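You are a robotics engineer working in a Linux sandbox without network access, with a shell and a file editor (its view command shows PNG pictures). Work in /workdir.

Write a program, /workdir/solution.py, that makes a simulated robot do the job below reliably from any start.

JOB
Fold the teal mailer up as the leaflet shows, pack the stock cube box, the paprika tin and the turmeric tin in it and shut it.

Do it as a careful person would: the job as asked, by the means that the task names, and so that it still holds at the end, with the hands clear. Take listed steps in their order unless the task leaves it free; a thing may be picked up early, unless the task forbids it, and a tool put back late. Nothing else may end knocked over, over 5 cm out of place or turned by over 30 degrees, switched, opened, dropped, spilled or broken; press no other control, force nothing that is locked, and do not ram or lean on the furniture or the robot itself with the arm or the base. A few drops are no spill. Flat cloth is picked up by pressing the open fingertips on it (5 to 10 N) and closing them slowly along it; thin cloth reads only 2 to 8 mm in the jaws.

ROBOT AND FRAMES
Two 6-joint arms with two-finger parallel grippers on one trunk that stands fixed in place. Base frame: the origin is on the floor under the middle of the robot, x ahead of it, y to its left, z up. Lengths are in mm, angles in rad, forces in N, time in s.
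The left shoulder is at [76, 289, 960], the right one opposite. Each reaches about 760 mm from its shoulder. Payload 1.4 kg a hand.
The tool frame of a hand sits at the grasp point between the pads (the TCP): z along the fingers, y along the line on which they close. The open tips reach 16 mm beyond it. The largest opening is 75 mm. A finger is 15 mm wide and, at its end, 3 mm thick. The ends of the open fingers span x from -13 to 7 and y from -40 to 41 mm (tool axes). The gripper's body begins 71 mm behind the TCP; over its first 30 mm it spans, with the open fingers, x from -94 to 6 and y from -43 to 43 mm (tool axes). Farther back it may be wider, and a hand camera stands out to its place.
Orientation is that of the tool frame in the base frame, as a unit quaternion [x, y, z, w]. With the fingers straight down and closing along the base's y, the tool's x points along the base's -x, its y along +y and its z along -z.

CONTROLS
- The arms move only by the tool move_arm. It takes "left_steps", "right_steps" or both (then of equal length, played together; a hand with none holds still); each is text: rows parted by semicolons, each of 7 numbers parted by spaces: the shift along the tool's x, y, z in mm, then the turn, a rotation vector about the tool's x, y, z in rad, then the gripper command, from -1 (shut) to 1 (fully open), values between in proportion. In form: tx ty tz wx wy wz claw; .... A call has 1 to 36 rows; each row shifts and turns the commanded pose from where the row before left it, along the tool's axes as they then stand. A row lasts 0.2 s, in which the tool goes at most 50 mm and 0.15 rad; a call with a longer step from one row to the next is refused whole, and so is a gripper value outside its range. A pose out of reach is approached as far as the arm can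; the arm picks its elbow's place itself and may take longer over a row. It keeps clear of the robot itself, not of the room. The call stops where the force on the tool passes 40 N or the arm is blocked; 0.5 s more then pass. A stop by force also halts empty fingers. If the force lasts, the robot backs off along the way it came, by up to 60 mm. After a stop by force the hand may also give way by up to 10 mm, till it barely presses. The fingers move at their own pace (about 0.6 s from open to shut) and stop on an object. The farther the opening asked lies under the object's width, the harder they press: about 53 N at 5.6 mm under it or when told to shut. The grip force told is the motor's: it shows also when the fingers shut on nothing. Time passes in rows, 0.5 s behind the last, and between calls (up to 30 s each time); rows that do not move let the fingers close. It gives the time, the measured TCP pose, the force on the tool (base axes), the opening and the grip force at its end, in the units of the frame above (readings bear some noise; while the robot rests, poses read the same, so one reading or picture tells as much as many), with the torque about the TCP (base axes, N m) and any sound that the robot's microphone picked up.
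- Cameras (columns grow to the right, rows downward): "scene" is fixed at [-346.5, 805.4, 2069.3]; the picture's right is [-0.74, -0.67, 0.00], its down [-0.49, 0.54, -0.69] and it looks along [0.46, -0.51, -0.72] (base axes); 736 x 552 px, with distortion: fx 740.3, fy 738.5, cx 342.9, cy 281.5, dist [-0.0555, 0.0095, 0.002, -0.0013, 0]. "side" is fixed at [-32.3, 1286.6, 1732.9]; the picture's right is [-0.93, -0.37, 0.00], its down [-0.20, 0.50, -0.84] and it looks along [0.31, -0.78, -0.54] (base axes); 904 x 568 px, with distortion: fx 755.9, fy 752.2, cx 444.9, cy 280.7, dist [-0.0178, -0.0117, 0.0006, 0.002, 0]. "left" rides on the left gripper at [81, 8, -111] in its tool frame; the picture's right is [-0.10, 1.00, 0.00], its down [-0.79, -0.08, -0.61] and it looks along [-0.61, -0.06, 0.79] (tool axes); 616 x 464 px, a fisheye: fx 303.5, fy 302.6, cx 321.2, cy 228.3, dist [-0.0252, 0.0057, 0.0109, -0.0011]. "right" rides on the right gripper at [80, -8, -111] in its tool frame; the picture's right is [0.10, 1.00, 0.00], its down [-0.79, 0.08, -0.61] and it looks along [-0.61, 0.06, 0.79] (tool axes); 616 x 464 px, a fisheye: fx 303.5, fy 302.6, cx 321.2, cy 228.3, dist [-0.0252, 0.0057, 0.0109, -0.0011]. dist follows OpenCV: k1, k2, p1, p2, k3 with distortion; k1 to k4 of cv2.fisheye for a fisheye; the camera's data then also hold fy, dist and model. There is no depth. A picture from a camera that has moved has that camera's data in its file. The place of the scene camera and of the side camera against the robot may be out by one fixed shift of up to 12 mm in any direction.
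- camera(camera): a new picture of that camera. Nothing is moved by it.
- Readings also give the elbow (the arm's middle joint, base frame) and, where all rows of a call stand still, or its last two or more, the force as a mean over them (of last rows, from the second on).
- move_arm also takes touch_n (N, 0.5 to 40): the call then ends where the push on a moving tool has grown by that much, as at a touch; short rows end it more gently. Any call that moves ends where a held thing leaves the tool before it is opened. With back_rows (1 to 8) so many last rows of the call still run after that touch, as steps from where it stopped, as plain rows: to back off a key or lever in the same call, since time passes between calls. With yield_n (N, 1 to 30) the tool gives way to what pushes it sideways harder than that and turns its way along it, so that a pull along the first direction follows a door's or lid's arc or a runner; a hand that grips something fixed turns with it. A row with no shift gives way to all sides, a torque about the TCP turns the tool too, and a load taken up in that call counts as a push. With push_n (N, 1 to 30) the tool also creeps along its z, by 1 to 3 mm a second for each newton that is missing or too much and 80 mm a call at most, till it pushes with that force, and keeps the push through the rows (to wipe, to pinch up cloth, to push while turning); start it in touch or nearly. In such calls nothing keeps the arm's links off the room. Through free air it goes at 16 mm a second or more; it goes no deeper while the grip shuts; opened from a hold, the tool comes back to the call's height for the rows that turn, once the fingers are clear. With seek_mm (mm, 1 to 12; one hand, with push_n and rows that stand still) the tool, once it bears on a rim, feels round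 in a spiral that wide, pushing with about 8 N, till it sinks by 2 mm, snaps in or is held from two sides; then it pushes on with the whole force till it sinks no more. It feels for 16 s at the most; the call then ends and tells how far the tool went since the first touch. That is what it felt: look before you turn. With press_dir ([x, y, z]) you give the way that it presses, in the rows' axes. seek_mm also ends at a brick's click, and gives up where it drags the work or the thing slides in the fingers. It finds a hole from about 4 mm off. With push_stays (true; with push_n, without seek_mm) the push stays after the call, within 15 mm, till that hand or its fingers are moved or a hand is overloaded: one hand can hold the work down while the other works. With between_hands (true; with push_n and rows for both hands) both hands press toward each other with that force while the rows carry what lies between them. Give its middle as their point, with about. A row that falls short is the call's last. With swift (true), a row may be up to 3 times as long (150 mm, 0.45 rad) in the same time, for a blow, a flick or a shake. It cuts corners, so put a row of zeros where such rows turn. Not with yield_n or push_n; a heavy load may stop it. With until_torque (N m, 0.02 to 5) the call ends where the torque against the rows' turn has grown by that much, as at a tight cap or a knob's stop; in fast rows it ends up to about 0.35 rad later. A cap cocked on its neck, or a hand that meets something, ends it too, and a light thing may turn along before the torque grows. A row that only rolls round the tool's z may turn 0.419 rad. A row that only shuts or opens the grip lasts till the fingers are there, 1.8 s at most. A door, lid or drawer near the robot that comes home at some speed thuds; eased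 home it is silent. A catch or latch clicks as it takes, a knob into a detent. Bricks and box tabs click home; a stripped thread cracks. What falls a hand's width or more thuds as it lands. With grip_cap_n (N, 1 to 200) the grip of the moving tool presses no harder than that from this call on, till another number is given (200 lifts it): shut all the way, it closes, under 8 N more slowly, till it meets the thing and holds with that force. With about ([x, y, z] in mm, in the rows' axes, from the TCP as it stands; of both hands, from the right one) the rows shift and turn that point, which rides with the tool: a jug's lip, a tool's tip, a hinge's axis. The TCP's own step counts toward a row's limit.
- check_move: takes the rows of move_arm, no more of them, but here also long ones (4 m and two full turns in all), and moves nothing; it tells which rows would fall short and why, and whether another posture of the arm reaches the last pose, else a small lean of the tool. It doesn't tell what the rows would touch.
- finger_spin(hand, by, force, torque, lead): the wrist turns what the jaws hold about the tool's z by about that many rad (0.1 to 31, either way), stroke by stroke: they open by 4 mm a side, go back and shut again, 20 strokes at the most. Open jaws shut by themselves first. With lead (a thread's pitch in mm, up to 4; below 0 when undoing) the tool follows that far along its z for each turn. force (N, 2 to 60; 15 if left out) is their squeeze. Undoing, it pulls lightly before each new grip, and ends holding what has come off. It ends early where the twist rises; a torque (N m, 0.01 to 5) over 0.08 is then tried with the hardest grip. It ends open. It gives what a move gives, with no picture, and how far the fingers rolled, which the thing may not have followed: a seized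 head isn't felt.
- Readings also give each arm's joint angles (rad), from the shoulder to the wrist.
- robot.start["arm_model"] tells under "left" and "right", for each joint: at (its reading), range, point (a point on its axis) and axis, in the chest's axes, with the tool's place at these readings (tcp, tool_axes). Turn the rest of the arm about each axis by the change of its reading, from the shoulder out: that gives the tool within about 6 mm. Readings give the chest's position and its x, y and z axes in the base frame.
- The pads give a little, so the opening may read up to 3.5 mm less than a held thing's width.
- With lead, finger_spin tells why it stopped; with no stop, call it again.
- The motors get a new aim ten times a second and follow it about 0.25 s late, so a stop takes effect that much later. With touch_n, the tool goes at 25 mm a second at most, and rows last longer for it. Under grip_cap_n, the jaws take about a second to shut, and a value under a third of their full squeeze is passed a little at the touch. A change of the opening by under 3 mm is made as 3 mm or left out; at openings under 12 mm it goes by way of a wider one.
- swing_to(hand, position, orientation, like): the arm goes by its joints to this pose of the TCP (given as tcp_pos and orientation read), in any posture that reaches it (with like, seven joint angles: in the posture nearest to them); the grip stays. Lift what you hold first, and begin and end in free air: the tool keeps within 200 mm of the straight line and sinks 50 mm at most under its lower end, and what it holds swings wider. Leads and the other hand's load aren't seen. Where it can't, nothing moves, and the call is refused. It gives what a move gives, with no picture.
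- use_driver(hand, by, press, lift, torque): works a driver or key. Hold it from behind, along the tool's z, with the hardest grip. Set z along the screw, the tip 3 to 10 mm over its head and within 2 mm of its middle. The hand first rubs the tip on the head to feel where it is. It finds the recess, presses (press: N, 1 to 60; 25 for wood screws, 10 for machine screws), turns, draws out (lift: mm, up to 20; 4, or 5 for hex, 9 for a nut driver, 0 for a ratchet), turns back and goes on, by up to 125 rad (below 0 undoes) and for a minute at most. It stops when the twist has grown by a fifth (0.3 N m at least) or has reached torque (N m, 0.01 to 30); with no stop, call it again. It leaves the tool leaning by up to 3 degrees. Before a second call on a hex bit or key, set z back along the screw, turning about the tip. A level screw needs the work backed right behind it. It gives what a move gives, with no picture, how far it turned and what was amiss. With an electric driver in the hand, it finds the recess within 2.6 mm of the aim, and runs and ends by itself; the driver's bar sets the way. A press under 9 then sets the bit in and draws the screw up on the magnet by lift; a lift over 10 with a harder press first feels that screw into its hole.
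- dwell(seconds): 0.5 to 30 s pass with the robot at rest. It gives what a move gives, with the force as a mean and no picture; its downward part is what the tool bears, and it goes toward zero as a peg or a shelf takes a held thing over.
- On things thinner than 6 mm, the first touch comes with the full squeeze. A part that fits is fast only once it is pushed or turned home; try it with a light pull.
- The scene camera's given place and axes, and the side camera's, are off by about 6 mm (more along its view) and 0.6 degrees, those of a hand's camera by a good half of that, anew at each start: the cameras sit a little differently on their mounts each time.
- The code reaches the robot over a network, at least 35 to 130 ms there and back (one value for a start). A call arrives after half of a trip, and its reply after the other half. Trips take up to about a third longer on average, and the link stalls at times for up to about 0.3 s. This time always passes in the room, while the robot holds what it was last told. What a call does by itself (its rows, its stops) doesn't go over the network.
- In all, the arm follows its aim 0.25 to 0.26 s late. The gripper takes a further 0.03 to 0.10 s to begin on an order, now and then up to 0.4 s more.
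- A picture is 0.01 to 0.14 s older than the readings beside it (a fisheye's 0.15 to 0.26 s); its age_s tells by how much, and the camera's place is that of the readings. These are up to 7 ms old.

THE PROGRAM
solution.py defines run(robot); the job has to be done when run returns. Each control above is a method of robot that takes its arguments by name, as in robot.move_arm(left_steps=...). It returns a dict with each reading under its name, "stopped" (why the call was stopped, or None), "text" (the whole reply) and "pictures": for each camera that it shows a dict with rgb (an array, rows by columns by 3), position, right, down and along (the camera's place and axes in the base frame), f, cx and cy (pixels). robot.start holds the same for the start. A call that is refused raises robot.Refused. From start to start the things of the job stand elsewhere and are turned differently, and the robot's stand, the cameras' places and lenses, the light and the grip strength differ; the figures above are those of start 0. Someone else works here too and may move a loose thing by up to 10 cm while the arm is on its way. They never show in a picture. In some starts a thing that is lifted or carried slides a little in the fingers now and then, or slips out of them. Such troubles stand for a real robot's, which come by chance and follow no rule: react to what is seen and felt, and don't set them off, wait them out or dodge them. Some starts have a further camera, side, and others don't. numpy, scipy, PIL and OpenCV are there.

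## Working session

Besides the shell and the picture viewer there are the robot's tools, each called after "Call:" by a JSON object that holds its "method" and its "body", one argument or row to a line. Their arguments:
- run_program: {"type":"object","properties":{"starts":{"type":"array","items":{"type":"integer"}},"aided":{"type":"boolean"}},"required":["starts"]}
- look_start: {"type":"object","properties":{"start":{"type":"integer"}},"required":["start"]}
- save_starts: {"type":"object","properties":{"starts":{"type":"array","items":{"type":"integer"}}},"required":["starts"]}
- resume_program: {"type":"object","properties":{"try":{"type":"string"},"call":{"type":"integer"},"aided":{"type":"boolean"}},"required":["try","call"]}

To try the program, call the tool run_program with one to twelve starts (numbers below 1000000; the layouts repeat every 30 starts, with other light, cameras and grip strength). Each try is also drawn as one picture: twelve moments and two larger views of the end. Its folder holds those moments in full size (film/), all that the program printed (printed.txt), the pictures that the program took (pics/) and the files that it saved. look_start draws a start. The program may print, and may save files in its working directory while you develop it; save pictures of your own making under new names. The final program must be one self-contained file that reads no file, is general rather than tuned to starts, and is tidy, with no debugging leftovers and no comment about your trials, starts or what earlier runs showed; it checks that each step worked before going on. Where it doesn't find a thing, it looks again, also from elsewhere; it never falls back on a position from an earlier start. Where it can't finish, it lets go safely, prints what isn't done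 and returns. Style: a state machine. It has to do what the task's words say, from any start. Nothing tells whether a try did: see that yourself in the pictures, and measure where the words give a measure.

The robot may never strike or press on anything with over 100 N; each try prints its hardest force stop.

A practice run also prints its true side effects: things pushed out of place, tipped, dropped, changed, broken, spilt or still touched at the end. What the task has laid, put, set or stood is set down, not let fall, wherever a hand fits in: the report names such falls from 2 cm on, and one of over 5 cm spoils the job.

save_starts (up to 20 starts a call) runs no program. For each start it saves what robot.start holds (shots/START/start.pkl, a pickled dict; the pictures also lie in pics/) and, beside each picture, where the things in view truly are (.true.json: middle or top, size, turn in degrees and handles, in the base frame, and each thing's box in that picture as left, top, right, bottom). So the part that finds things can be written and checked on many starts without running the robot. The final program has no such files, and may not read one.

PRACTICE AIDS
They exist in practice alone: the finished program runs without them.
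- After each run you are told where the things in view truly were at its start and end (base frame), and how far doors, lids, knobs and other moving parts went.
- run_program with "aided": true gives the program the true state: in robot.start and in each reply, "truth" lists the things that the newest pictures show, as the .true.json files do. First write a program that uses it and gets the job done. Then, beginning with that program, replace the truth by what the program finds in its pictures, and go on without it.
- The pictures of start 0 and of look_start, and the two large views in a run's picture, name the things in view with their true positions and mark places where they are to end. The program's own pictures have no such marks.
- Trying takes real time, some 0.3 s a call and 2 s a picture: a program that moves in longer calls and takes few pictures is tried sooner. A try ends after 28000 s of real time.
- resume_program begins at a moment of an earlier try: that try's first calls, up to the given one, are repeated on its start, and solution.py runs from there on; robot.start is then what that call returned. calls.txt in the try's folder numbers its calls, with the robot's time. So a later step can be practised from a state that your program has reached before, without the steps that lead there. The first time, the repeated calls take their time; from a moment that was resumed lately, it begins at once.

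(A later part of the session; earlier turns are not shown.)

```bash
cd /workdir && cat src/f_room.py src/m_job.py src/n_run.py
```

```text
# ---------------------------------------------------------------- keeping clear

def block(xs, ys, zs):
    return list(product(xs, ys, zs))


def faces(corners):
    return np.unique(ConvexHull(corners).equations.round(4), axis=0)


FINGERTIP = np.array(block((-5, 6), (0, 3), (16,)), float)
FINGER = np.vstack([FINGERTIP, block((-33, 6), (0, 10), (-21,)), block((-75, 6), (0, 26), (-62,)), block((-75, 6), (0, 26), (-71,))])
PALM = np.array(block((-94, -60, -27, 6), (-43, 0, 43), (-56, -101)), float)
CAMERA = np.array(block((74, 102), (-20, 0, 20), (-95, -138)) + block((0,), (-8, 8), (-117, -130)), float)
SOLIDS = [faces(FINGER), faces(PALM), faces(CAMERA)]
FINGER_SKIN = np.vstack([FINGER[k:k + 4] + t * (FINGER[k + 4:k + 8] - FINGER[k:k + 4]) for k in (0, 4) for t in (0.25, 0.5, 0.75, 1)])
FINGER_BALLS = np.array([(4, 1, 18, 5), (5, 10, -21, 5), (-33, 10, -17, 5), (-4, 27, -62, 5),
                         (-62, 17, -47, 6), (-93, 18, -58, 5)], float)
HAND_BALLS = np.array([(x, s * y, z, r) for s in (-1, 1) for x, y, z, r in
                       ((1, 38, -80, 4), (-93, 32, -79, 7), (-40, 42, -89, 6), (-22, 12, -86, 26), (-66, 12, -86, 26))]
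                      + [(90, 0, -126, 18), (86, 0, -102, 9), (48, 0, -123, 9), (17, 0, -124, 8),
                         (-45, 0, -122, 32), (-45, 0, -157, 32)], float)
WRIST_BALLS = np.array([(17, 7, 1538, 41), (-46, 1, 1541, 36), (13, 0, 1482, 47)], float)
FOREARM_BALLS = np.array([(15, -6, 1467, 44), (31, -3, 1422, 28), (28, 0, 1390, 30), (28, 0, 1360, 31),
                          (33, -10, 1310, 34), (38, -30, 1266, 40)], float)
UPPER_BALLS = np.array([(80, 0, 960, 48), (78, 0, 1011, 48), (80, 4, 1075, 48), (86, 4, 1132, 47), (75, 28, 1237, 88)], float)
RADII = np.concatenate([b[:, 3] for b in (UPPER_BALLS, FINGER_BALLS, FINGER_BALLS, HAND_BALLS, WRIST_BALLS, FOREARM_BALLS)])
TRUNK_FRONT, TRUNK_HIGH = 161.0, 867.0
CLEARANCE = vec(2, 16, 14, 16, 18, 18, 14, 8)
EXCUSED, REGAINED = vec(0.5, 0.5, 0.5, 0.1, 0.05, 0.05, 0.5, 0.5), vec(30, 30, 30, 40, 50, 50, 30, 30)


def on_hand(T, width, finger, body):
    """Points of both fingers and of the hand's body, for a stack of poses and openings."""
    local = np.vstack([finger, finger * (1, -1, 1), body])
    side = np.r_[np.ones(len(finger)), -np.ones(len(finger)), np.zeros(len(body))]
    return carry(T, local) + (width[:, None] * side / 2)[..., None] * T[:, None, :3, 1]


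def balls(chain, q, width):
    """Centres of the balls that stand for an arm and its hand, for a stack of joint angles and openings."""
    moved = chain.links(q)
    upper, wrist, forearm = (carry(moved[link], (part[:, :3] + (0, 300, 0)) * (1, chain.side, 1))
                             for link, part in ((1, UPPER_BALLS), (3, WRIST_BALLS), (2, FOREARM_BALLS)))
    return np.concatenate([upper, on_hand(moved[5] @ chain.tool, width, FINGER_BALLS[:, :3], HAND_BALLS[:, :3]), wrist, forearm], 1)


def distances(a, b):
    squares = (a * a).sum(-1)[..., None] + (b * b).sum(-1)[..., None, :] - 2 * a @ b.swapaxes(-1, -2)
    return np.sqrt(np.maximum(squares, 0))


def gap_between(a, b):
    return (distances(a, b) - RADII[:, None] - RADII).min((-1, -2))


def gap_to_points(T, width, points, ease):
    """The hand's distance from points; near the fingertips, which are meant to touch, it counts as more."""
    P = T[:3, :3].T @ (points - T[:3, 3]).T
    P = P[:, (np.abs(P[1]) < 85) & (np.abs(P[0]) < 125) & (P[2] < 40) & (P[2] > -165)]
    if not P.size:
        return 25.0
    Q = np.array([P[0], np.abs(P[1]) - width / 2, P[2]])
    gaps = [(F[:, :3] @ X + F[:, 3:]).max(0) for X, F in zip((Q, P, P), SOLIDS)]
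    gaps[0] += np.maximum(0, ease * (1 - np.sqrt(Q[0] ** 2 + Q[1] ** 2 + (Q[2] - TIP[2]) ** 2) / 32))
    return min(g.min() for g in gaps)


def outside(a, b):
    """Signed distance from a square corner, given the distances from its two sides."""
    return np.hypot(np.maximum(a, 0), np.maximum(b, 0)) + np.minimum(np.maximum(a, b), 0)


def gap_to_trunk(centres):
    """An arm's distance from the trunk, from the mast on it, and from its own upper arm."""
    x, y, z = np.moveaxis(centres, -1, 0)
    trunk = (np.minimum(outside(x - TRUNK_FRONT, z - TRUNK_HIGH) - 4, np.hypot(x + 25, y) - 30) - RADII).min(-1)
    own = distances(centres[..., :5, :], centres[..., 5:33, :]) - RADII[:5, None] - RADII[5:33]
    return np.minimum(trunk, own.min((-1, -2)) - 5)


def gap_to_limits(q):
    """An arm's margin from its joints' limits and from its full stretch, in mm. Passing them counts fourfold."""
    bend = q[..., 2] - 0.24
    gap = np.minimum(120 * leeway(q), 64.5 * bend * np.where(bend > 0, bend, 2) - 3)
    return np.minimum(gap, 4 * gap)


def strangeness(x):
    """The misfit of a value that lies x spreads from the usual."""
    return x * np.sqrt(0.25 + x * x / 4)


class Blocked(Trouble):
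    """A hand finds no way to a place."""


class Thing:
    """An upright prism: the pose of its middle, its half sizes, and a radius by which its outline is rounded out."""

    def __init__(self, T, half, radius=0.0):
        self.T, self.half, self.radius = T, vec(*half), radius

    def at(self, T):
        return Thing(T, self.half, self.radius)

    def gap_in_plan(self, points):
        d = np.abs((points[..., :2] - self.T[:2, 3]) @ self.T[:2, :2]) - self.half[:2]
        return outside(d[..., 0], d[..., 1]) - self.radius

    def gap(self, points):
        return outside(self.gap_in_plan(points), np.abs(points[..., 2] - self.T[2, 3]) - self.half[2])


class Room:
    """What the arms have to keep clear of: the leaflet beyond far, the table from its edge on, and the things on it."""

    def __init__(self, body):
        self.body = body
        self.edge, self.far = 0.0, 900.0
        self.board, self.goods, self.in_hand = None, {}, None

    @property
    def things(self):
        return [thing for name, thing in (('board', self.board), *self.goods.items()) if thing and name != self.in_hand]

    def gaps(self, hand, T, q, width, mailers, ease):
        """For a stack of poses the margins in mm (joint limits, trunk, leaflet, table, mailer, things), and the arm's balls."""
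        centres = balls(self.body[hand].chain, q, width)
        card = [min(gap_to_points(T[k], width[k], m.cloud, ease) - 1.5, (distances(centres[k, -11:], m.tall) - RADII[-11:, None]).min(initial=25))
                for k, m in enumerate(mailers)]
        skin = on_hand(T, width, np.vstack([FINGERTIP, FINGER_SKIN]), np.vstack([PALM, CAMERA]))
        things = np.min([thing.gap(skin).min(1) for thing in self.things] + [np.full(len(T), 25.0)], 0)
        leaflet = (self.far + 0.4 * (centres[..., 2] - TABLE) - centres[..., 0] - RADII).min(1) + 5
        table = on_hand(T, width, FINGER[4:], np.vstack([PALM, CAMERA]))[..., 2].min(1) - TABLE - 3
        return np.c_[gap_to_limits(q), gap_to_trunk(centres), leaflet, table, card, things], centres

    def ordered(self, hand, steps):
        """The arm's balls at the poses that are commanded for steps, which is what the robot's own guard goes by."""
        arm = self.body[hand]
        q = arm.joints_for(np.array([step.T for step in steps]), False)
        q = q + arm.chain.torques(q, np.array([step.push for step in steps])) * (1 / STIFFNESS + FLEX)
        return balls(arm.chain, q, np.array([step.width for step in steps]))

    def standing(self, hand):
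        """The balls of an arm at rest: where it is, and where it is commanded to be."""
        arm = self.body[hand]
        return balls(arm.chain, np.array([arm.aim, arm.chain.solve(arm.sent)]), np.full(2, arm.width))

    def berth(self, mailer):
        """How well the mailer lies: on the table, and clear of the leaflet and of the board."""
        if mailer.berth is None:
            points = mailer.bent({}).cloud[::2]
            low = points[points[:, 2] < TABLE + 45]
            mailer.berth = min(mailer.place[0] - self.edge - 20, self.far + 8 - points[:, 0].max(),
                               mailer.place[1] - self.board.T[1, 3] - 60, self.board.gap_in_plan(low).min() - 8)
        return mailer.berth

    def margins(self, moments):
        """A row of margins for each moment, which is a mailer and the steps that one hand or both are at."""
        out, both, arms = np.full((len(moments), 16), 25.0), [len(steps) == 2 for _, steps in moments], []
        for column, hand in zip((0, 7), SIDE):
            rows = [k for k, (_, steps) in enumerate(moments) if hand in steps]
            if rows:
                steps = [moments[k][1][hand] for k in rows]
                T, width = np.array([step.T for step in steps]), np.array([step.width for step in steps])
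                gaps, centres = self.gaps(hand, T, self.body[hand].joints_for(T, False), width, [moments[k][0] for k in rows], 20.0)
                orders, tips = self.ordered(hand, steps), carry(T, TIP)
                gaps[:, 1] = np.minimum(gaps[:, 1], gap_to_trunk(orders))
                pressing = (np.array([step.push[2] for step in steps]) < -4) & (tips[:, 2] < TABLE + 15)
                out[rows, column:column + 7] = np.c_[gaps, np.where(pressing, tips[:, 0] - self.edge - 4, 25)]
                arms.append(np.array([centres, orders])[:, np.take(both, rows)])
        if any(both):
            out[both, 14] = gap_between(*arms).min(0) - 8
        out[:, 15] = [self.berth(mailer) for mailer, _ in moments]
        return out

    def best(self, build, free, first=None, tries=4, enough=5.0):
        """Choose free values, given as (usual, spread), so that the moments built from them keep clear.
        Gives a cost, the hands' least margin and the values."""
        (usual, spread), rng = np.array(list(free.values()), float).T, np.random.default_rng(0)

        def tried(x):
            margins = self.margins(list(build(dict(zip(free, usual + spread * x)))))
            tight = np.maximum(0, 14 - margins.ravel()) / 7
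            misfit = np.r_[strangeness(x), tight * (0.25 + 0.5 * tight) * (4 / (3 + len(margins))) ** 0.5]
            return misfit @ misfit, margins[:, :-1].min(), x, misfit

        def descend(x):
            now, damping, stalls = tried(x), 0.3, 0
            while now[0] > 0.3 and stalls < 2:
                before, _, x, misfit = now
                steps = rng.choice((-0.08, 0.08), len(x))
                slopes = np.array([tried(x + dx)[3] - misfit for dx in np.diag(steps)]) / steps[:, None]
                for _ in range(4):
                    trial = tried(x - capped(np.linalg.solve(slopes @ slopes.T + damping * np.eye(len(x)), slopes @ misfit), 1.5))
                    if trial[0] < before:
                        now, damping = trial, damping / 2.5
                        break
                    damping = min(5 * damping, 100)
                stalls += now[0] > 0.96 * before
            return now
        found = descend(([(first or {}).get(key, value[0]) for key, value in free.items()] - usual) / spread)
        for _ in range(tries - 1):
            if found[0] > enough:
                found = min(found, descend(0.6 * found[2] + 0.7 * rng.normal(size=len(free))), key=lambda end: end[0])
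        return found[0], found[1], dict(zip(free, usual + spread * found[2]))

    def route(self, hand, goal, width, mailer, load=0.0):
        """Poses by which a hand, with a load of some radius, gets to a goal by its joints: trees grow from both ends till they meet."""
        arm, other, rng = self.body[hand], self.standing(OTHER[hand]), np.random.default_rng(0)
        ends = np.array([arm.aim, arm.joints_for(goal)])
        sag = [end - arm.joints_for(arm.true_pose(end, np.zeros(6)), False) for end in ends]

        def placed(q):
            return arm.true_pose(q, np.zeros(6))

        def margins(q):
            T, found = arm.stand(arm.errors) @ arm.chain.forward(q + arm.errors[:6] - np.mean(sag, 0))[0], []
            for opening in {round(width / 4) * 4, round(arm.width / 4) * 4}:
                gaps, centres = self.gaps(hand, T, q, np.full(len(q), opening), [mailer] * len(q), 0.0)
                if load:
                    gaps[:, 4] = np.minimum(gaps[:, 4], distances(T[:, :3, 3], mailer.cloud).min(1) - load)
                    gaps[:, 5] = np.min([gaps[:, 5]] + [thing.gap(T[:, :3, 3]) - load for thing in self.things], 0)
                found.append(np.c_[gaps, gap_between(centres[:, None], other) - 6])
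            return np.min(found, 0)
        at_ends = margins(ends) - 2

        def reach(a, b):
            count = 1 + int(np.abs(b - a).max() / 0.05)
            for first in range(0, count, 12):
                q = a + (b - a) * np.arange(first + 1, min(first + 12, count) + 1)[:, None] / count
                eased = [least + REGAINED * np.maximum(0, np.abs(q - end).max(1)[:, None] - EXCUSED) for end, least in zip(ends, at_ends)]
                blocked = (margins(q) < np.minimum(CLEARANCE, np.minimum(*eased))).any(1)
                if blocked.any():
                    return (first + blocked.argmax()) / count
            return 1.0
        trees, path = ([[ends[0]]], [[ends[1]]]), list(ends) if reach(*ends) == 1 else None
        for attempt in range(0 if path else 900):
            k = attempt % 2
            branch = trees[k][int(len(trees[k]) * rng.random() ** 0.6)]
            T = placed(branch[-1])
            R = between(T[:3, :3], placed(ends[1 - k])[:3, :3], rng.uniform(-0.5, 0.6))
            q = arm.joints_for(pose(R, T[:3, 3] + rng.normal(size=3) * 70 + (0, 40 * SIDE[hand], 40)))
            if len(branch) == 1 and attempt % 6 < 4:
                q = arm.joints_for(pose(T[:3, :3], T[:3, 3] + rng.normal(size=3) * 15 + rng.random(2) @ [-90 * T[:3, 2], (0, 0, 90)]))
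            q = branch[-1] + reach(branch[-1], q) * (q - branch[-1])
            if np.abs(q - branch[-1]).max() > 0.08:
                trees[k].append(branch + [q])
                near = min(trees[1 - k], key=lambda way: np.linalg.norm(way[-1] - q))
                if reach(q, near[-1]) == 1:
                    path = (branch + [q] + near[::-1])[::1 - 2 * k]
                    break
        if path is None:
            raise Blocked(f'no clear way for the {hand} hand')
        vias, i = [], 0
        while i < len(path) - 1:
            i = next(n for n in range(len(path) - 1, i, -1) if n == i + 1 or reach(path[i], path[n]) == 1)
            vias.append(placed(path[i]))
        return vias[:-1] + [goal]


# ---------------------------------------------------------------- the job

class State(Enum):
    SURVEY, INSPECT, WORK, SHIFT, RECOVER, GIVE_UP, END = range(7)


class Job(Looker):
    """A state machine: look, do the leaflet's first step that is not done yet, and look again."""

    def __init__(self, robot):
        super().__init__(Body(robot))
        self.tries, self.shifts, self.mishaps = Counter(), Counter(), 0
        self.step, self.action = 'find the mailer and the goods', None
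        self.better_place = self.trouble = None

    def leaflet(self):
        """The steps that are still to do, in their order."""
        a = self.mailer.angles

        def short(name, step, angle):
            return a[name] < angle - 3 * self.tries[step]
        if all(angle < 45 for name, angle in a.items() if 'ear' in name):
            if a['back'] < 12 and a['left wing'] < 10:
                yield 'lift the left wing', self.pinch_wing
            if a['back'] < 62:
                yield 'raise the back wall', self.raise_back
            if a['front'] < 16:
                yield 'crease the front wall', partial(self.kink, 'front', 60)
            if short('back', 'set the back wall', 91 if a['front'] < 45 else 79):
                yield 'set the back wall', self.press_back
            if short('front', 'set the front wall', 91):
                yield 'set the front wall', self.press_front
        for hand, end in product(SIDE, ('back', 'front')):
            if hand not in self.latched and a[f'{hand} outer'] < 45 and short(f'{hand} {end} ear', f'turn the {hand} {end} ear in', 76):
                yield f'turn the {hand} {end} ear in', partial(self.turn_ear, hand, end)
        for hand in ('right', 'left'):
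            if hand not in self.latched:
                if a[f'{hand} wing'] > 8:
                    yield f'flatten the {hand} wing', partial(self.twist, [hand], f'{hand} wing', -22)
                if a[f'{hand} outer'] < 6:
                    yield f'crease the {hand} side', partial(self.kink, f'{hand} outer', 27)
                yield f'roll the {hand} side in', partial(self.latch, hand)
        if a['lid'] < 35:
            if a['flap'] < 50:
                yield 'fold the flap', partial(self.twist, list(SIDE), 'flap', 118, -30)
            for hand in ('right', 'left'):
                if short(f'{hand} wing', f'fold the {hand} wing', 94):
                    yield f'fold the {hand} wing', partial(self.crimp_wing, hand)
            for name in sorted(GOODS, key=lambda name: np.linalg.norm(self.goods[name].T[:3, 3] - self.body['right'].chain.shoulder)):
                if not self.packed(name):
                    yield f'pack the {name}', partial(self.pack, name)
        if a['lid'] < 64:
            yield 'tuck the flap in', self.tuck
        if a['lid'] < 86:
            yield 'press the lid shut', self.press_lid

    def latch(self, hand):
        if self.roll_side(hand):
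            self.latched.add(hand)

    def on_survey(self):
        self.survey()
        return State.INSPECT

    def on_inspect(self):
        unseen = self.inspect()
        for name in unseen:
            if self.step == f'pack the {name}':
                self.search_goods([name])
        self.step, self.action = next(self.leaflet(), (None, None))
        return State.END if self.step is None else State.WORK if self.tries[self.step] < 5 else State.GIVE_UP

    def on_work(self):
        self.may_move = self.shifts[self.step] < 2 + self.tries[self.step]
        self.tries[self.step] += 1
        try:
            self.action()
        except Misplaced as misplaced:
            self.tries[self.step] -= 1
            self.better_place = misplaced.args[0]
            return State.SHIFT
        return State.INSPECT

    def on_shift(self):
        self.shifts[self.step] += 1
        if self.mailer.angles['back'] > 45:
            self.carry_to(self.better_place)
            return State.INSPECT
        self.drag_to(self.better_place)
        flat = max(self.mailer.angles.values()) < 5
        return State.SURVEY if flat and np.linalg.norm((self.mailer.place - self.surveyed.place)[:2]) > 90 else State.INSPECT

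    def on_recover(self):
        self.mishaps += 1
        if self.mishaps > 25:
            return State.GIVE_UP
        if self.mailer is not None:
            self.put_back()
            self.back_off()
        return State.INSPECT if self.room.board else State.SURVEY

    def on_give_up(self):
        with suppress(Trouble):
            self.park()
        print(f'Not done: {self.step}, and all that follows it. Last trouble: {self.trouble or "the step had no effect"}.')
        return State.END

    def run(self, state=State.SURVEY):
        while state is not State.END:
            try:
                state = getattr(self, 'on_' + state.name.lower())()
            except (Trouble, self.body.robot.Refused) as trouble:
                self.note(f'TROUBLE {trouble}')
                self.trouble, state = trouble, State.RECOVER


def run(robot):
    Job(robot).run()
```

```bash
cd /workdir && cat src/c_arm.py src/e_model.py off.py; cat /tmp/t1.py
```

```text
# ---------------------------------------------------------------- arms

ERROR_SIZE = np.r_[np.radians([1.0, 1.5, 1.5, 3, 3, 5]), [4, 4, 4], np.radians([0.5, 0.5, 0.5]),
                   np.radians([0.01, 0.1, 0.2, 0.4, 0.4, 0.1]), np.radians([0.08] * 6)]


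class Trouble(Exception):
    """A step did not work out."""


class Arm:
    """One arm with its calibration. Poses are true poses; joint angles are the motors' readings."""

    def __init__(self, hand, reading):
        self.hand = hand
        self.chain = Chain(SIDE[hand])
        self.errors = np.zeros(len(ERROR_SIZE))
        self.mount = MOUNTS[hand]
        self.note(reading)
        self.rebase()
        self.claw = float(np.clip(self.width / 37.5 - 1, -1, 1))

    def note(self, reading):
        self.read = pose(Rotation.from_quat(reading[self.hand + '_orientation']).as_matrix(),
                         reading[self.hand + '_tcp_pos'])
        self.q = np.delete(reading[self.hand + '_joint angles'], 2)
        self.width = reading[self.hand + '_gripper_width']
        self.force = vec(*reading[self.hand + '_ft_force'])

    def rebase(self):
        """Take the place where the arm stands for its command."""
        self.sent, self.aim = self.read, self.q.copy()
        self.lead, self.push, self.torque = np.zeros(6), np.zeros(4), np.zeros(6)

    def strain(self):
        """On which side of its play each joint lies, from -1 to 1."""
        return np.clip((self.chain.solve(self.sent) - self.q - self.torque / STIFFNESS) / (0.5 * FRICTION), -1, 1)

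    def stand(self, errors):
        return pose(p=self.chain.shoulder) @ nudge(errors[6:12]) @ pose(p=-self.chain.shoulder)

    def true_pose(self, q, strain, errors=None, load=None):
        e = self.errors if errors is None else errors
        load = self.chain.load(q) if load is None else load
        return self.stand(e) @ self.chain.forward(q + e[:6] + e[12:18] * load + e[18:] * strain)[0]

    def joints_for(self, T, sag=True):
        e = self.errors
        q = self.chain.solve(inverse(self.stand(e)) @ T) - e[:6]
        return q - e[12:18] * self.chain.load(q) if sag else q

    @property
    def now(self):
        return self.true_pose(self.q - FLEX * self.torque, self.strain())

    @property
    def meant(self):
        return self.true_pose(self.aim, np.zeros(6))

    def order(self, q, push):
        """The pose to command so that the joints come to q while the fingertips push with a force."""
        self.lead = np.clip(self.lead + (q - self.aim) / np.radians(0.12), -1, 1)
        self.aim, self.push = q, push
        self.torque = self.chain.torques(q, push)
        return self.chain.forward(q + (FRICTION - self.errors[18:]) * self.lead + self.torque * (1 / STIFFNESS + FLEX))[0]


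class Step:
    """A waypoint: a tool pose, the force that the fingertips exert there, and the opening in mm."""

    def __init__(self, T, push=(0, 0, 0), width=None, offset=0.0, speed=None):
        self.T, self.push, self.width, self.speed = T, vec(*push, offset), width, speed

    def changed(self, shift=0.0, force=0.0):
        return Step(pose(self.T[:3, :3], self.T[:3, 3] + shift), self.push[:3] + force, self.width, self.push[3], self.speed)

    def towards(self, other, t):
        push = self.push + t * (other.push - self.push)
        return Step(blend(self.T, other.T, t), push[:3], self.width + t * (other.width - self.width), push[3], other.speed)

    def tip(self, T=None):
        return carry(self.T if T is None else T, TIP + (0, self.push[3], 0))


class Body:
    """Both arms, moved along paths of true poses."""

    def __init__(self, robot):
        self.robot = robot
        self.reading = robot.start
        self.arms = {hand: Arm(hand, robot.start) for hand in SIDE}
        self.sounds, self.clicks = [], 0

    def __getitem__(self, hand):
        return self.arms[hand]

    def hear(self, reading):
        self.reading = reading
        for arm in self.arms.values():
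            arm.note(reading)
        heard = [line for line in reading['text'].split('\n') if 'heard' in line]
        self.sounds += heard
        self.clicks += ' '.join(heard).count('click')

    def dwell(self, seconds):
        self.hear(self.robot.dwell(seconds=seconds))

    def play(self, rows, **options):
        """Play rows of (joints, push, claw) for one hand or both. Something slipping from the fingers does not end them."""
        orders = [{hand: (arm.order(*rows[hand][i][:2]), rows[hand][i][2]) if hand in rows else (arm.sent, arm.claw)
                   for hand, arm in self.arms.items()} for i in range(len(next(iter(rows.values()))))]
        slips = 0
        while orders:
            text, left_after = {hand: [] for hand in SIDE}, []
            while len(left_after) < 36 and (not left_after or left_after[-1]):
                rest = left_after[-1] if left_after else orders
                gaps = [apart(self[hand].sent, T) for hand, (T, _) in rest[0].items()]
                parts = int(max(max(mm / 48, rad / 0.145) for mm, rad in gaps)) + 1
                for hand, (T, claw) in rest[0].items():
                    arm, T = self[hand], blend(self[hand].sent, T, 1 / parts)
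                    D = inverse(arm.sent) @ T
                    text[hand].append(' '.join(f'{v:.5f}' for v in (*D[:3, 3], *rotvec(D[:3, :3]), claw)))
                    arm.sent, arm.claw = T, claw
                left_after.append(rest[parts == 1:])
            self.hear(self.robot.move_arm(**{hand + '_steps': ';'.join(text[hand]) for hand in SIDE}, **options))
            short = [line for line in self.reading['text'].split('\n') if 'out of reach' in line]
            stop = short[0] if short else self.reading['stopped']
            slipped = re.search(r'row (\d+).*left the tool', stop or '')
            if slipped and slips < 5:
                slips, orders = slips + 1, ([orders] + left_after)[int(slipped[1]) - 1]
                for arm in self.arms.values():
                    arm.sent = arm.read
            elif stop:
                for arm in self.arms.values():
                    arm.rebase()
                raise Trouble(stop)
            else:
                orders = left_after[-1]

    def move(self, paths, speed=90, spin=0.6, by_joints=False, **options):
        """Take hands through lists of waypoints, in step with each other."""
        paths = {hand: [s if isinstance(s, Step) else Step(s) for s in (p if isinstance(p, list) else [p])]
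                 for hand, p in paths.items()}
        rows = {hand: [] for hand in paths}
        last = {hand: (self[hand].meant, self[hand].aim, self[hand].push, self[hand].claw) for hand in paths}
        for i in range(max(map(len, paths.values()))):
            goals = {hand: path[min(i, len(path) - 1)] for hand, path in paths.items()}
            count = 1
            for hand, goal in goals.items():
                mm, rad = apart(last[hand][0], goal.T)
                newton = np.linalg.norm((goal.push - last[hand][2])[:3])
                pace = goal.speed or speed
                count = max(count, int(np.ceil(max((mm + newton) / pace, rad / spin, newton / 15) / 0.2)) + 3 * by_joints)
            for hand, goal in goals.items():
                T, q, push, claw = last[hand]
                end = self[hand].joints_for(goal.T)
                shut = claw if goal.width is None else float(np.clip(goal.width / 37.5 - 1, -1, 1))
                for t in np.arange(1, count + 1) / count:
                    joints = q + (end - q) * t * t * (3 - 2 * t) if by_joints else self[hand].joints_for(blend(T, goal.T, t))
                    if leeway(joints) < min(0.0, leeway(q)):
                        raise Trouble(f'the {hand} hand cannot reach {np.round(goal.T[:3, 3])}')
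                    rows[hand].append((joints, push + (goal.push - push) * t, claw + (shut - claw) * t))
                last[hand] = (goal.T, end, goal.push, shut)
        self.play(rows, **options)

    def look(self, camera):
        view = View(self.robot.camera(camera=camera)['pictures'][camera])
        view.name = camera
        if camera in SIDE:
            arm = self[camera]
            view.q, view.strain, view.width = arm.q.copy(), arm.strain(), arm.width
            view.pose = arm.now @ arm.mount
        return view


# ---------------------------------------------------------------- the mailer

def mirror(points):
    return [(u, -v) for u, v in points[::-1]]


def cut_panels():
    """Name: parent, hinge and outline of each panel in the flat blank (u to the lid, v to the left)."""
    panels = {}

    def add(name, parent, origin, heading, outline):
        panels[name] = (parent, pose(rz(heading), (*origin, 1.5)), np.array(outline, float))

    for name, parent, u, half in (
            ('floor', None, 0, [(-59, 98.2), (59, 98.2)]),
            ('front', 'floor', -59, [(-107, 3), (-110, 7), (-117, 10), (-117, 95), (-59, 95)]),
            ('back', 'floor', 59, [(59, 95), (117, 95)]),
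            ('lid', 'back', 117, [(117, 88), (231.5, 88)]),
            ('flap', 'lid', 231.5, [(231.5, 83), (265, 83), (277, 77), (283, 63)])):
        add(name, parent, (u, 0), 180 * (u < 0), half + mirror(half))
    ear = [(64, 95), (64, 148), (66, 150), (99, 150), (112, 127), (114.5, 95)]
    for name, parent, v, outline in (
            ('front ear', 'front', 95, [(-u, v) for u, v in ear[::-1]]),
            ('back ear', 'back', 95, ear),
            ('outer', 'floor', 98.2, [(-60, 98.2), (-60, 156.3), (60, 156.3), (60, 98.2)]),
            ('top', 'outer', 156.3, [(-57, 156.3), (-56, 163.2), (56, 163.2), (57, 156.3)]),
            ('inner', 'top', 163.2, [(-56, 163.2), (-53, 219), (53, 219), (56, 163.2)]),
            ('wing', 'lid', 87, [(121, 87), (125, 101), (135, 114), (150, 126), (167, 136), (207, 136), (224, 87)])):
        for hand, s in SIDE.items():
            add(f'{hand} {name}', parent if parent in panels else f'{hand} {parent}', (0, s * v), 90 * s,
                outline if s > 0 else mirror(outline))
    return panels


PANELS = cut_panels()


@lru_cache(4096)
def creased(name, angle):
    """How a panel is moved against its parent when their crease is folded by an angle."""
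    hinge = PANELS[name][1]
    return hinge @ pose(ry(-angle)) @ inverse(hinge)


def rim(outline, spacing):
    """Points round an outline, with the direction of the edge at each."""
    points, along = [], []
    for a, b in zip(outline, np.roll(outline, -1, 0)):
        count = int(np.ceil(np.linalg.norm(b - a) / spacing))
        points += list(a + np.arange(count)[:, None] / count * (b - a))
        along += [unit(b - a)] * count
    return np.array(points), np.array(along)


def cover(outline, height):
    """Points on an outline and spread over its inside."""
    low, high = outline.min(0), outline.max(0)
    grid = [(u, v) for u in np.arange(low[0] + 9, high[0], 13) for v in np.arange(low[1] + 9, high[1], 13)
            if cv2.pointPolygonTest(outline.astype(np.float32), (float(u), float(v)), True) > 4]
    points = np.vstack([rim(outline, 6)[0], np.reshape(grid, (-1, 2))])
    return np.c_[points, np.full(len(points), height)]


COVERS = {name: cover(panel[2], 1.5) for name, panel in PANELS.items()}


class Mailer:
    """Where the mailer is (x, y, yaw in degrees) and how far each panel is folded."""

    def __init__(self, place, angles=None, yielding=(), raised=np.eye(4)):
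        self.place, self.yielding, self.raised = vec(*place), yielding, raised
        self.angles = dict(angles or dict.fromkeys(PANELS, 0.0))
        self.frame = frame_of(self.place) @ raised
        self.folds, self.variants, self.berth = {None: self.frame}, {}, None

    def variant(self, place, changes, yielding, raised):
        key = (tuple(place), tuple(changes.items()), yielding, raised.tobytes())
        if key not in self.variants:
            self.variants[key] = Mailer(place, {**self.angles, **changes}, yielding, raised)
        return self.variants[key]

    def bent(self, changes, yielding=()):
        """The same mailer with other angles; yielding panels are ones that a finger may push aside."""
        return self.variant(self.place, changes, yielding, self.raised)

    def moved(self, place, lift=0.0):
        return self.variant(place, {}, self.yielding, pose(p=(0, 0, lift)))

    def tipped(self, name, angle):
        """The same mailer tipped up about a crease of its floor, with the panel beyond it left on the table."""
        hinge = PANELS[name][1]
        return self.variant(self.place, {name: angle}, ('flap',), hinge @ pose(ry(angle)) @ inverse(hinge))

    def fold(self, name):
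        """The pose that takes a panel from the flat blank to where it is in the room."""
        if name not in self.folds:
            self.folds[name] = self.fold(PANELS[name][0]) @ creased(name, self.angles[name])
        return self.folds[name]

    def spot(self, name, u, v, w=0.0):
        """A point of a panel: w is 0 on its outer face and 3 on its inner face."""
        return carry(self.fold(name), (u, v, w))

    def inward(self, name):
        return self.fold(name)[:3, 2]

    def way(self, u, v, w):
        return self.frame[:3, :3] @ vec(u, v, w)

    def holds(self, point):
        u, v, w = carry(inverse(self.frame), point)
        return abs(u) < 52 and abs(v) < 85 and w < 55

    @cached_property
    def cloud(self):
        return np.vstack([carry(self.fold(name), COVERS[name]) for name in PANELS if name not in self.yielding])

    @cached_property
    def tall(self):
        return self.cloud[::3][self.cloud[::3, 2] > TABLE + 45]
exec(open('/workdir/lib.py').read());exec(open('/workdir/src/z_dev.py').read());exec(open('/workdir/lay.py').read())
import time
st=pickle.load(open('/workdir/shots/11/start.pkl','rb'))
class R_: start=st
class Planned(Exception): pass
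class Off(Packer):
    quiet=False
    def note(s,t):
        if not s.quiet: print('  ',t,flush=True)
    def arrive(s,g): raise Planned
    def make_room(s,*a): raise Planned
def offline(place,angles={},far=700,edge=250,cls=None):
    b=Body(R_);b.robot=None;j=(cls or Off)(b);j.mailer=Mailer(place).bent(angles);j.room.board=BOARD.at(pose(p=(500,-500,746)));j.room.far=far;j.room.edge=edge
    for h in SIDE: b[h].aim=b[h].chain.solve(pose(DOWN,(270,450*SIDE[h],950)));b[h].width=0
    return j
def attempt(j,op):
    try: op(j)
    except Planned: return 'ok'
    except Misplaced as e: return e.args[0]
    except Trouble as e: return str(e)
KINDS=[f'{h}:{n}' for h in 'lr' for n in 'joint trunk easel table card things edge'.split()]+['arms','berth']
def worst(room,M,below=9):
    g=room.margins(list(M));return ' '.join(f'{n}={v:.0f}@{i}' for n,v,i in zip(KINDS,g.min(0),g.argmin(0)) if v<below)
def ways_of(j,op):
    got=[]
    def grab(ways,*a,**k): got.extend(ways);raise Planned
    j.plan=grab;attempt(j,op);del j.plan;return got
def tune(op,angles,place,loose=(80,150,40),options=None,start={},wide=1.5,far=700,edge=250,tries=8,tag=''):
    j=offline(place,angles,far,edge);m=j.mailer
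    for k,(build,free) in enumerate(ways_of(j,op)):
        if options and k not in options: continue
        f={n:(start.get(n,a),b*wide) for n,(a,b) in free.items()};f.update({n:(a,max(b,1e-3)) for n,a,b in zip(('x','y','yaw'),place,loose)})
        made=lambda p:build(m.moved([p['x'],p['y'],p['yaw']]),p);t=time.time()
        c,g,p=j.room.best(made,f,tries=tries,enough=1.0);j.moments=list(made(p))
        print(f'{tag} way{k} cost {c:.1f} m{g:.1f} {time.time()-t:.0f}s',' '.join(f'{n}={v:.0f}' for n,v in p.items()),'|',worst(j.room,j.moments),flush=True)
    return j
def show(j,idx,out='/tmp/plan.png'): draw([j.moments[i] for i in idx],out)
WALLS={'front':89,'back':89,'left wing':1,**{f'{h} {e} ear':-30 for h in SIDE for e in('front','back')}};EARS={**WALLS,**{f'{h} {e} ear':86 for h in SIDE for e in('front','back')}}
def rolled(h): return {h+' outer':90,h+' top':80,h+' inner':100,h+' front ear':90,h+' back ear':90}
TRAY={'front':90,'back':90,**rolled('left'),**rolled('right')};HALF={**EARS,'front':90,'back':90,**rolled('right')}
OPEN={**TRAY,'flap':68,'left wing':103,'right wing':103,'lid':0}
OPS={'pinch':(lambda j:j.pinch_wing(),{}),'back':(lambda j:j.raise_back(),{'left wing':18}),
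 'kinkF':(lambda j:j.kink('front',60),{'back':75,'left wing':1}),'setB':(lambda j:j.press_back(),{'back':74,'left wing':1,'front':30}),'front':(lambda j:j.press_front(),{'back':93,'left wing':1,'front':30,'left back ear':-30,'right back ear':-30}),
 'eLB':(lambda j:j.turn_ear('left','back'),WALLS),'eLF':(lambda j:j.turn_ear('left','front'),{**WALLS,'left back ear':86}),
 'eRB':(lambda j:j.turn_ear('right','back'),{**WALLS,'left back ear':86,'left front ear':86}),'eRF':(lambda j:j.turn_ear('right','front'),{**EARS,'right front ear':0}),
 'kinkR':(lambda j:j.kink('right outer',27),EARS),'rollR':(lambda j:j.roll_side('right'),{**EARS,'right outer':10}),
 'flatten':(lambda j:j.twist(['left'],'left wing',-22),HALF),
 'kinkL':(lambda j:j.kink('left outer',27),{**HALF,'left wing':-2}),'rollL':(lambda j:j.roll_side('left'),{**HALF,'left wing':-2,'left outer':10}),
 'flap':(lambda j:j.twist(['left','right'],'flap',118,-30),TRAY),'wingR':(lambda j:j.crimp_wing('right'),{**TRAY,'flap':68,'lid':-10}),
 'wingL':(lambda j:j.crimp_wing('left'),{**TRAY,'flap':68,'lid':0,'right wing':103}),'tuck':(lambda j:j.tuck(),OPEN),'lid':(lambda j:j.press_lid(),{**OPEN,'lid':75,'flap':99})}
def furnished(s,safe_edge=True):
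    place,g,edge=layout(s);j=offline(place,{},0,edge);j.room.far=max(j.mailer.cloud[:,0].max()+10,650)
    if safe_edge: j.room.edge=round(j.mailer.cloud[:,0].min()+10)
    yaw=g[BOX]['yaw']+90;j.room.board=BOARD.at(pose(rz(yaw),(*g['paprika tin']['centre'][:2],746)))
    j.goods.update({k:GOODS[k].at(pose(rz(yaw),g[k]['centre'])) for k in GOODS})
    return j
class Seq(Off):
    def note(s,t): s.log.append(t)
def sequence(s,names=None):
    j=furnished(s);j.__class__=Seq;out=[f'L{s} e{j.room.edge} f{j.room.far:.0f} {np.round(j.mailer.place)}'];t0=time.time()
    for n in names or OPS:
        op,A=OPS[n];j.mailer=Mailer(j.mailer.place).bent(A);j.may_move=True
        for k in range(3):
            j.log=[];r=attempt(j,op);c=j.log[0].split()[1:3]
            if isinstance(r,str):
                out.append(f'{n}:{float(c[0]):.0f}'+('' if float(c[0])<9 else '('+worst(j.room,j.moments,2)+')')+('' if r=='ok' else '!'));break
            j.log=[];rr=attempt(j,lambda j:(j.drag_to if not A or n=='back' else j.carry_to)(r))
            if rr=='ok': j.mailer=Mailer(j.moments[-1][0].place).bent(A)
            out.append(f'[{n}:{float(c[0]):.0f}>{np.round(j.mailer.place).astype(int)}'.replace('  ',' ')+f' c{float(j.log[-1].split()[1]):.0f}'+'*'*(len(j.log)-1)+('' if rr=='ok' else '!')+']');j.may_move=k<1
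    print(' '.join(out),f'{time.time()-t0:.0f}s',flush=True)
exec(open('/workdir/off.py').read())
for pl in ((420,60,0),(420,210,0)):
    j=tune(*OPS['back'],pl,loose=(0,0,0),wide=1,tries=3)
j=tune(*OPS['back'],(420,60,0),wide=2,tries=3)
for pl in ((420,60,0),(420,210,0)):
    j=tune(*OPS['setB'],pl,loose=(0,0,0),wide=1,tries=3)
```

```bash
cd /workdir && grep -n "def raise_back" -A62 old/src_ctx13a/h_folds.py | head -90; cat src/a_geom.py | sed -n 60,186p
```

```text
89:    def raise_back(self, top=None):
90-        self.fold(self.plan([self.raising('left', top)]), 14 if top else 5)
91-
92-    def raising(self, hand, top=None):
93-        """The fingers slide under the kinked wing and the lid and lift the back wall. They may go on alone, and bend it far over."""
94-        s, wing, start = SIDE[hand], f'{hand} wing', self.mailer.angles['back']
95-        soft = (wing, f'{hand} back ear')
96-
97-        def build(m, p):
98-            def lying(lean, skew):
99-                return m.frame[:3, :3] @ rz(-s * skew) @ rx(-s * lean) @ rz(s * p['roll']) @ DOWN
100-            low, flat, last = lying(p['low lean'], p['skew']), lying(p['lean'], p['skew']), lying(p['end lean'], p['end skew'])
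101-            inward, bearing, alone = [], [], []
102-            for v, w, speed in ((175, 45, None), (148, 7, None), (148, -3, 12), (146, 2, 20), (135, 2, 25), (124, 2, 25)):
103-                T = touching(low, carry(m.frame, (174, s * v, w)), -UP)
104-                inward.append((m.bent({}, soft), Step(T, width=0.0, speed=speed)))
105-            for v, push in ((104, 2), (86, 3.5)):
106-                T = touching(low, carry(m.frame, (174, s * v, 2.5)), -UP)
107-                bearing.append((m.bent({'back': 0}, soft + ('lid', 'flap')), Step(T, m.way(0, -push * s, 0), 0.0)))
108-            for angle, r, v in ((10, 114, 82), (24, 112, 80), (39, 108, 78), (55, 102, 74), (71, 92, 68),
109-                                (86, 78, 66), (102, 66, 66), (115, 57, 66), (126, 52, 66), (136, 51, 66))[:10 if top else 9]:
110-                bent = m.bent({'back': angle, wing: 30, 'lid': 0.1 * max(0, r - 58) - 1.6 * max(0, angle - 126)}, soft + ('lid',) * (r > 58))
111-                name = 'lid' if r > 58 else 'back'
112-                R = between(low, flat, angle / 20) if angle < 80 else between(flat, last, (angle - 80) / 50)
113-                T = touching(R, bent.spot(name, 59 + r, s * v), bent.inward(name))
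114-                push = resists(bent, 'back', 190, -6) / r * bent.inward('back') + m.way(0, -2 * s * (angle < 75), 0)
115-                bearing.append((bent, Step(T, push, 0.0)))
116-            for angle in (127, *np.linspace(137, top, 3)) if top else ():
117-                bent = m.bent({'back': angle, wing: 30, 'lid': 0}, soft)
118-                T = touching(last, bent.spot('back', 59 + 51, s * 66), bent.inward('back'))
119-                alone.append((bent, Step(T, m.way(-1, 0, np.interp(angle, (127, 140, top), (-7, -11, -16))), 0.0)))
120-            if start > 18:
121-                bearing = [(bent, step) for bent, step in bearing if bent.angles['back'] > start - 8]
122-                near = shifted(bearing[0][1].T, -np.interp(start, (20, 50), (12, 24)) * bearing[0][0].inward('back'))
123-                inward = [(m, Step(T, width=0.0)) for T in (drawn_back(near, 100), near)]
124-            rest = m.bent({'back': springs_to(top or 130), wing: 20}, soft)
125-            outward = [(bent, Step(step.T, 0.3 * step.push[:3], 0.0)) for bent, step in bearing[-2::-1]
126-                       if bent.angles['back'] > rest.angles['back']]
127-            clear = touching(flat, rest.spot('back', 59 + 80, s * 70, -14), rest.inward('back'))
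128-            outward += [(rest, Step(clear, width=0.0)), (rest, Step(drawn_back(clear, 100), width=0.0))]
129-            return Script(hand, on_floor(m, p, s * (66 - p['apart'])), inward, bearing, outward, alone)
130-        free = {'low lean': (54, 3), 'lean': (70, 2), 'skew': (-16, 4), 'roll': (-2, 4), 'end lean': (48, 8), 'end skew': (14, 8),
131-                'hold u': (4, 5), 'apart': (25, 12), **holder(OTHER[hand], -96, -47, 13, (12, 5, 10))}
132-        return build, free
133-
134-    def kink(self, name, top):
135-        """Give a flat wall a set: one hand pins it to the table, the other tips the mailer up by its flap."""
136-        rest, front = springs_to(top), name == 'front'
137-
138-        def way(hand, facing):
139-            s, other = SIDE[hand], OTHER[hand]
140-
141-            def build(m, p):
142-                clear, _, pin = holding(m, p, *((-75, s * p['along']) if front else (-p['along'], s * 120)))
143-                tipped = [m.tipped(name, angle) for angle in (*np.linspace(0, top, 4), (top + rest) / 2, rest)]
144-                level = m.bent({name: rest}, (name, 'flap'))
145-                return [(stop, {hand: step, other: grip}) for stop, step, grip in
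146-                        zip([m, *tipped, level, level], [clear] + [pin] * 6 + [clear] * 2, by_flap(other, facing, p, tipped + [level]))]
147-            free = ({'along': (70, 10), **holder(hand, 10, -34, 42, (45, 12, 8)), 'grip lean': (43, 25), 'grip v': (28, 15)} if front else
148-                    {'along': (12, 10), **holder(hand, 0, -24, 46, (30, 12, 8)), 'grip lean': (70, 20), 'grip v': (50, 10)})
149-            return build, free
150-        hands = ('left', 'right') if front else (name.split()[0],)
151-        moments = self.plan([way(hand, facing * SIDE[hand]) for facing in (1, -1) for hand in hands])
    return pose(turn(x[3:6]), x[:3])


def inverse(T):
    return pose(T[:3, :3].T, -T[:3, :3].T @ T[:3, 3])


def carry(T, points):
    """Points moved by a pose, or by each of a stack of poses."""
    points = np.asarray(points, float)
    if T.ndim == 2:
        return points @ T[:3, :3].T + T[:3, 3]
    moved = np.atleast_2d(points) @ T[..., :3, :3].swapaxes(-1, -2) + T[..., None, :3, 3]
    return moved[..., 0, :] if points.ndim == 1 else moved


def blend(A, B, t):
    w = rotvec(A[:3, :3].T @ B[:3, :3])
    return pose(A[:3, :3] @ turn(w * t), A[:3, 3] * (1 - t) + B[:3, 3] * t)


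def between(A, B, t):
    """The orientation part of the way from one to another."""
    return blend(pose(A), pose(B), float(np.clip(t, 0, 1)))[:3, :3]


def apart(A, B):
    """Distance in mm and angle in rad between two poses."""
    cosine = (np.trace(A[:3, :3].T @ B[:3, :3]) - 1) / 2
    return np.linalg.norm(A[:3, 3] - B[:3, 3]), np.arccos(np.clip(cosine, -1, 1))


def sind(degrees):
    return np.sin(np.radians(degrees))


def cosd(degrees):
    return np.cos(np.radians(degrees))


# ---------------------------------------------------------------- kinematics

SIDE = {'left': 1, 'right': -1}
OTHER = {'left': 'right', 'right': 'left'}
DOWN = np.diag([-1.0, 1.0, -1.0])
TIP = vec(0, 0, 16)
LIMITS = np.array([[-2.583, 3.019], [-1.536, 2.059], [0.42, 3.054],
                   [-1.536, 1.536], [0.035, 3.107], [-2.059, 2.059]])
FRICTION = np.radians([0.22, 0.72, 0.42, 0.30, 0.38, 0.32])
STIFFNESS = vec(80, 80, 80, 40, 15, 15)
FLEX = np.radians([0.04, 0.04, 0.04, 0.3, 0.6, 0.6])
MOST_GIVE = 100.0


class Chain:
    """One arm as built: joint axes with all joints at zero, and both ways of solving it. Poses and joints may come in stacks."""

    def __init__(self, side):
        y = 300.0 * side
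        self.side = side
        self.shoulder = vec(60, y, 960)
        self.points = np.array([[60, y, 919], [80, y, 960], [80, y, 1224],
                                [20, y, 1469], [20, y, 1543], [20, y, 1543]])
        self.axes = np.array([[0, 0, -side], [0, 1, 0], [0, 1, 0],
                              [0, 1, 0], [-side, 0, 0], [0, 1, 0]], float)
        self.tool = pose(np.array([[1, 0, 0], [0, 0, -side], [0, side, 0]]),
                         [64, y - 166.3 * side, 1543])
        self.twists = np.zeros((6, 4, 4))
        self.twists[:, :3, :3] = np.cross(np.eye(3), self.axes[:, None])
        self.twists[:, :3, 3] = np.cross(self.points, self.axes)

    def links(self, q):
        """How each link has moved from where it is with all joints at zero."""
        q = np.asarray(q).T[..., None, None]
        twists = self.twists if q.ndim == 3 else self.twists[:, None]
        return np.array(list(accumulate(np.eye(4) + np.sin(q) * twists + (1 - np.cos(q)) * (twists @ twists), np.matmul)))

    def forward(self, q):
        """The tool's pose, and a point on each joint's axis with its direction."""
        moved = self.links(q)
        R = np.moveaxis(moved, 0, -3)[..., :3, :]
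        return (moved[5] @ self.tool, (R[..., :3] @ self.points[..., None])[..., 0] + R[..., 3],
                (R[..., :3] @ self.axes[..., None])[..., 0])

    def solve(self, T):
        """Joint angles for a tool pose; beyond reach the elbow comes out past its limit."""
        (x, y, z, _), upper, lower = T[..., :3, :].T, 264.0, 252.24
        wrist = (T[..., :3, 3] - self.shoulder).T - 44 * x - 166.3 * z
        heading = np.arctan2(wrist[1], wrist[0])
        c, s = np.cos(heading), np.sin(heading)
        lean = np.arccos(np.clip(-self.side * (z[1] * c - z[0] * s), -1, 1))
        pitch = np.arctan2(z[0] * c + z[1] * s, z[2]) % (2 * np.pi)
        r, h = np.hypot(wrist[0], wrist[1]) - 20 - 74 * np.sin(pitch), wrist[2] - 74 * np.cos(pitch)
        cosine = (r * r + h * h - upper ** 2 - lower ** 2) / (2 * upper * lower)
        bend = np.arccos(np.clip(cosine, -1, 1)) + np.minimum(0, 1 - cosine)
        lift = np.arctan2(r, h) - np.arctan2(lower * np.sin(bend), upper + lower * np.cos(bend))
        elbow = bend + np.arctan2(60, 245)
        level = np.array([c * np.cos(pitch), s * np.cos(pitch), -np.sin(pitch)])
        roll = -self.side * np.arctan2(-(y * level).sum(0), (x * level).sum(0))
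        return np.array([-self.side * heading, lift, elbow, pitch - lift - elbow, lean, roll]).T

    def load(self, q):
        """Roughly the torque of the arm's own weight on each joint, in N m."""
        T, points, axes = self.forward(q)
        masses = ((1, (points[1] + points[2]) / 2, 1.2), (2, (points[2] + points[3]) / 2, 0.9),
                  (3, points[4], 0.8), (5, carry(T, (-34, 0, -96)), 0.75))
        torque = np.zeros(6)
        for last, at, kg in masses:
            arm = at - points[:last + 1]
            a = axes[:last + 1]
            torque[:last + 1] += 0.00981 * kg * (a[:, 1] * arm[:, 0] - a[:, 0] * arm[:, 1])
        return torque

    def torques(self, q, push):
        """Joint torques for a force at the fingertips, whose fourth entry tells how far off their middle it acts.
        They are held down to what the soft joints give without the arm counting as blocked."""
        T, points, axes = self.forward(q)
        tip = carry(T, TIP) + T[..., :3, 1] * push[..., 3:]
        levers = np.cross(axes, tip[..., None, :] - points)
        torque = (levers * push[..., None, :3]).sum(-1) / 1000
        give = np.linalg.norm((levers * (torque * (1 / STIFFNESS + FLEX))[..., None]).sum(-2), axis=-1, keepdims=True)
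        return torque * MOST_GIVE / np.maximum(give, MOST_GIVE)


def leeway(q):
    """How far the nearest joint is from its limit, in rad."""
    return np.minimum(q - LIMITS[:, 0], LIMITS[:, 1] - q).min(-1)
```

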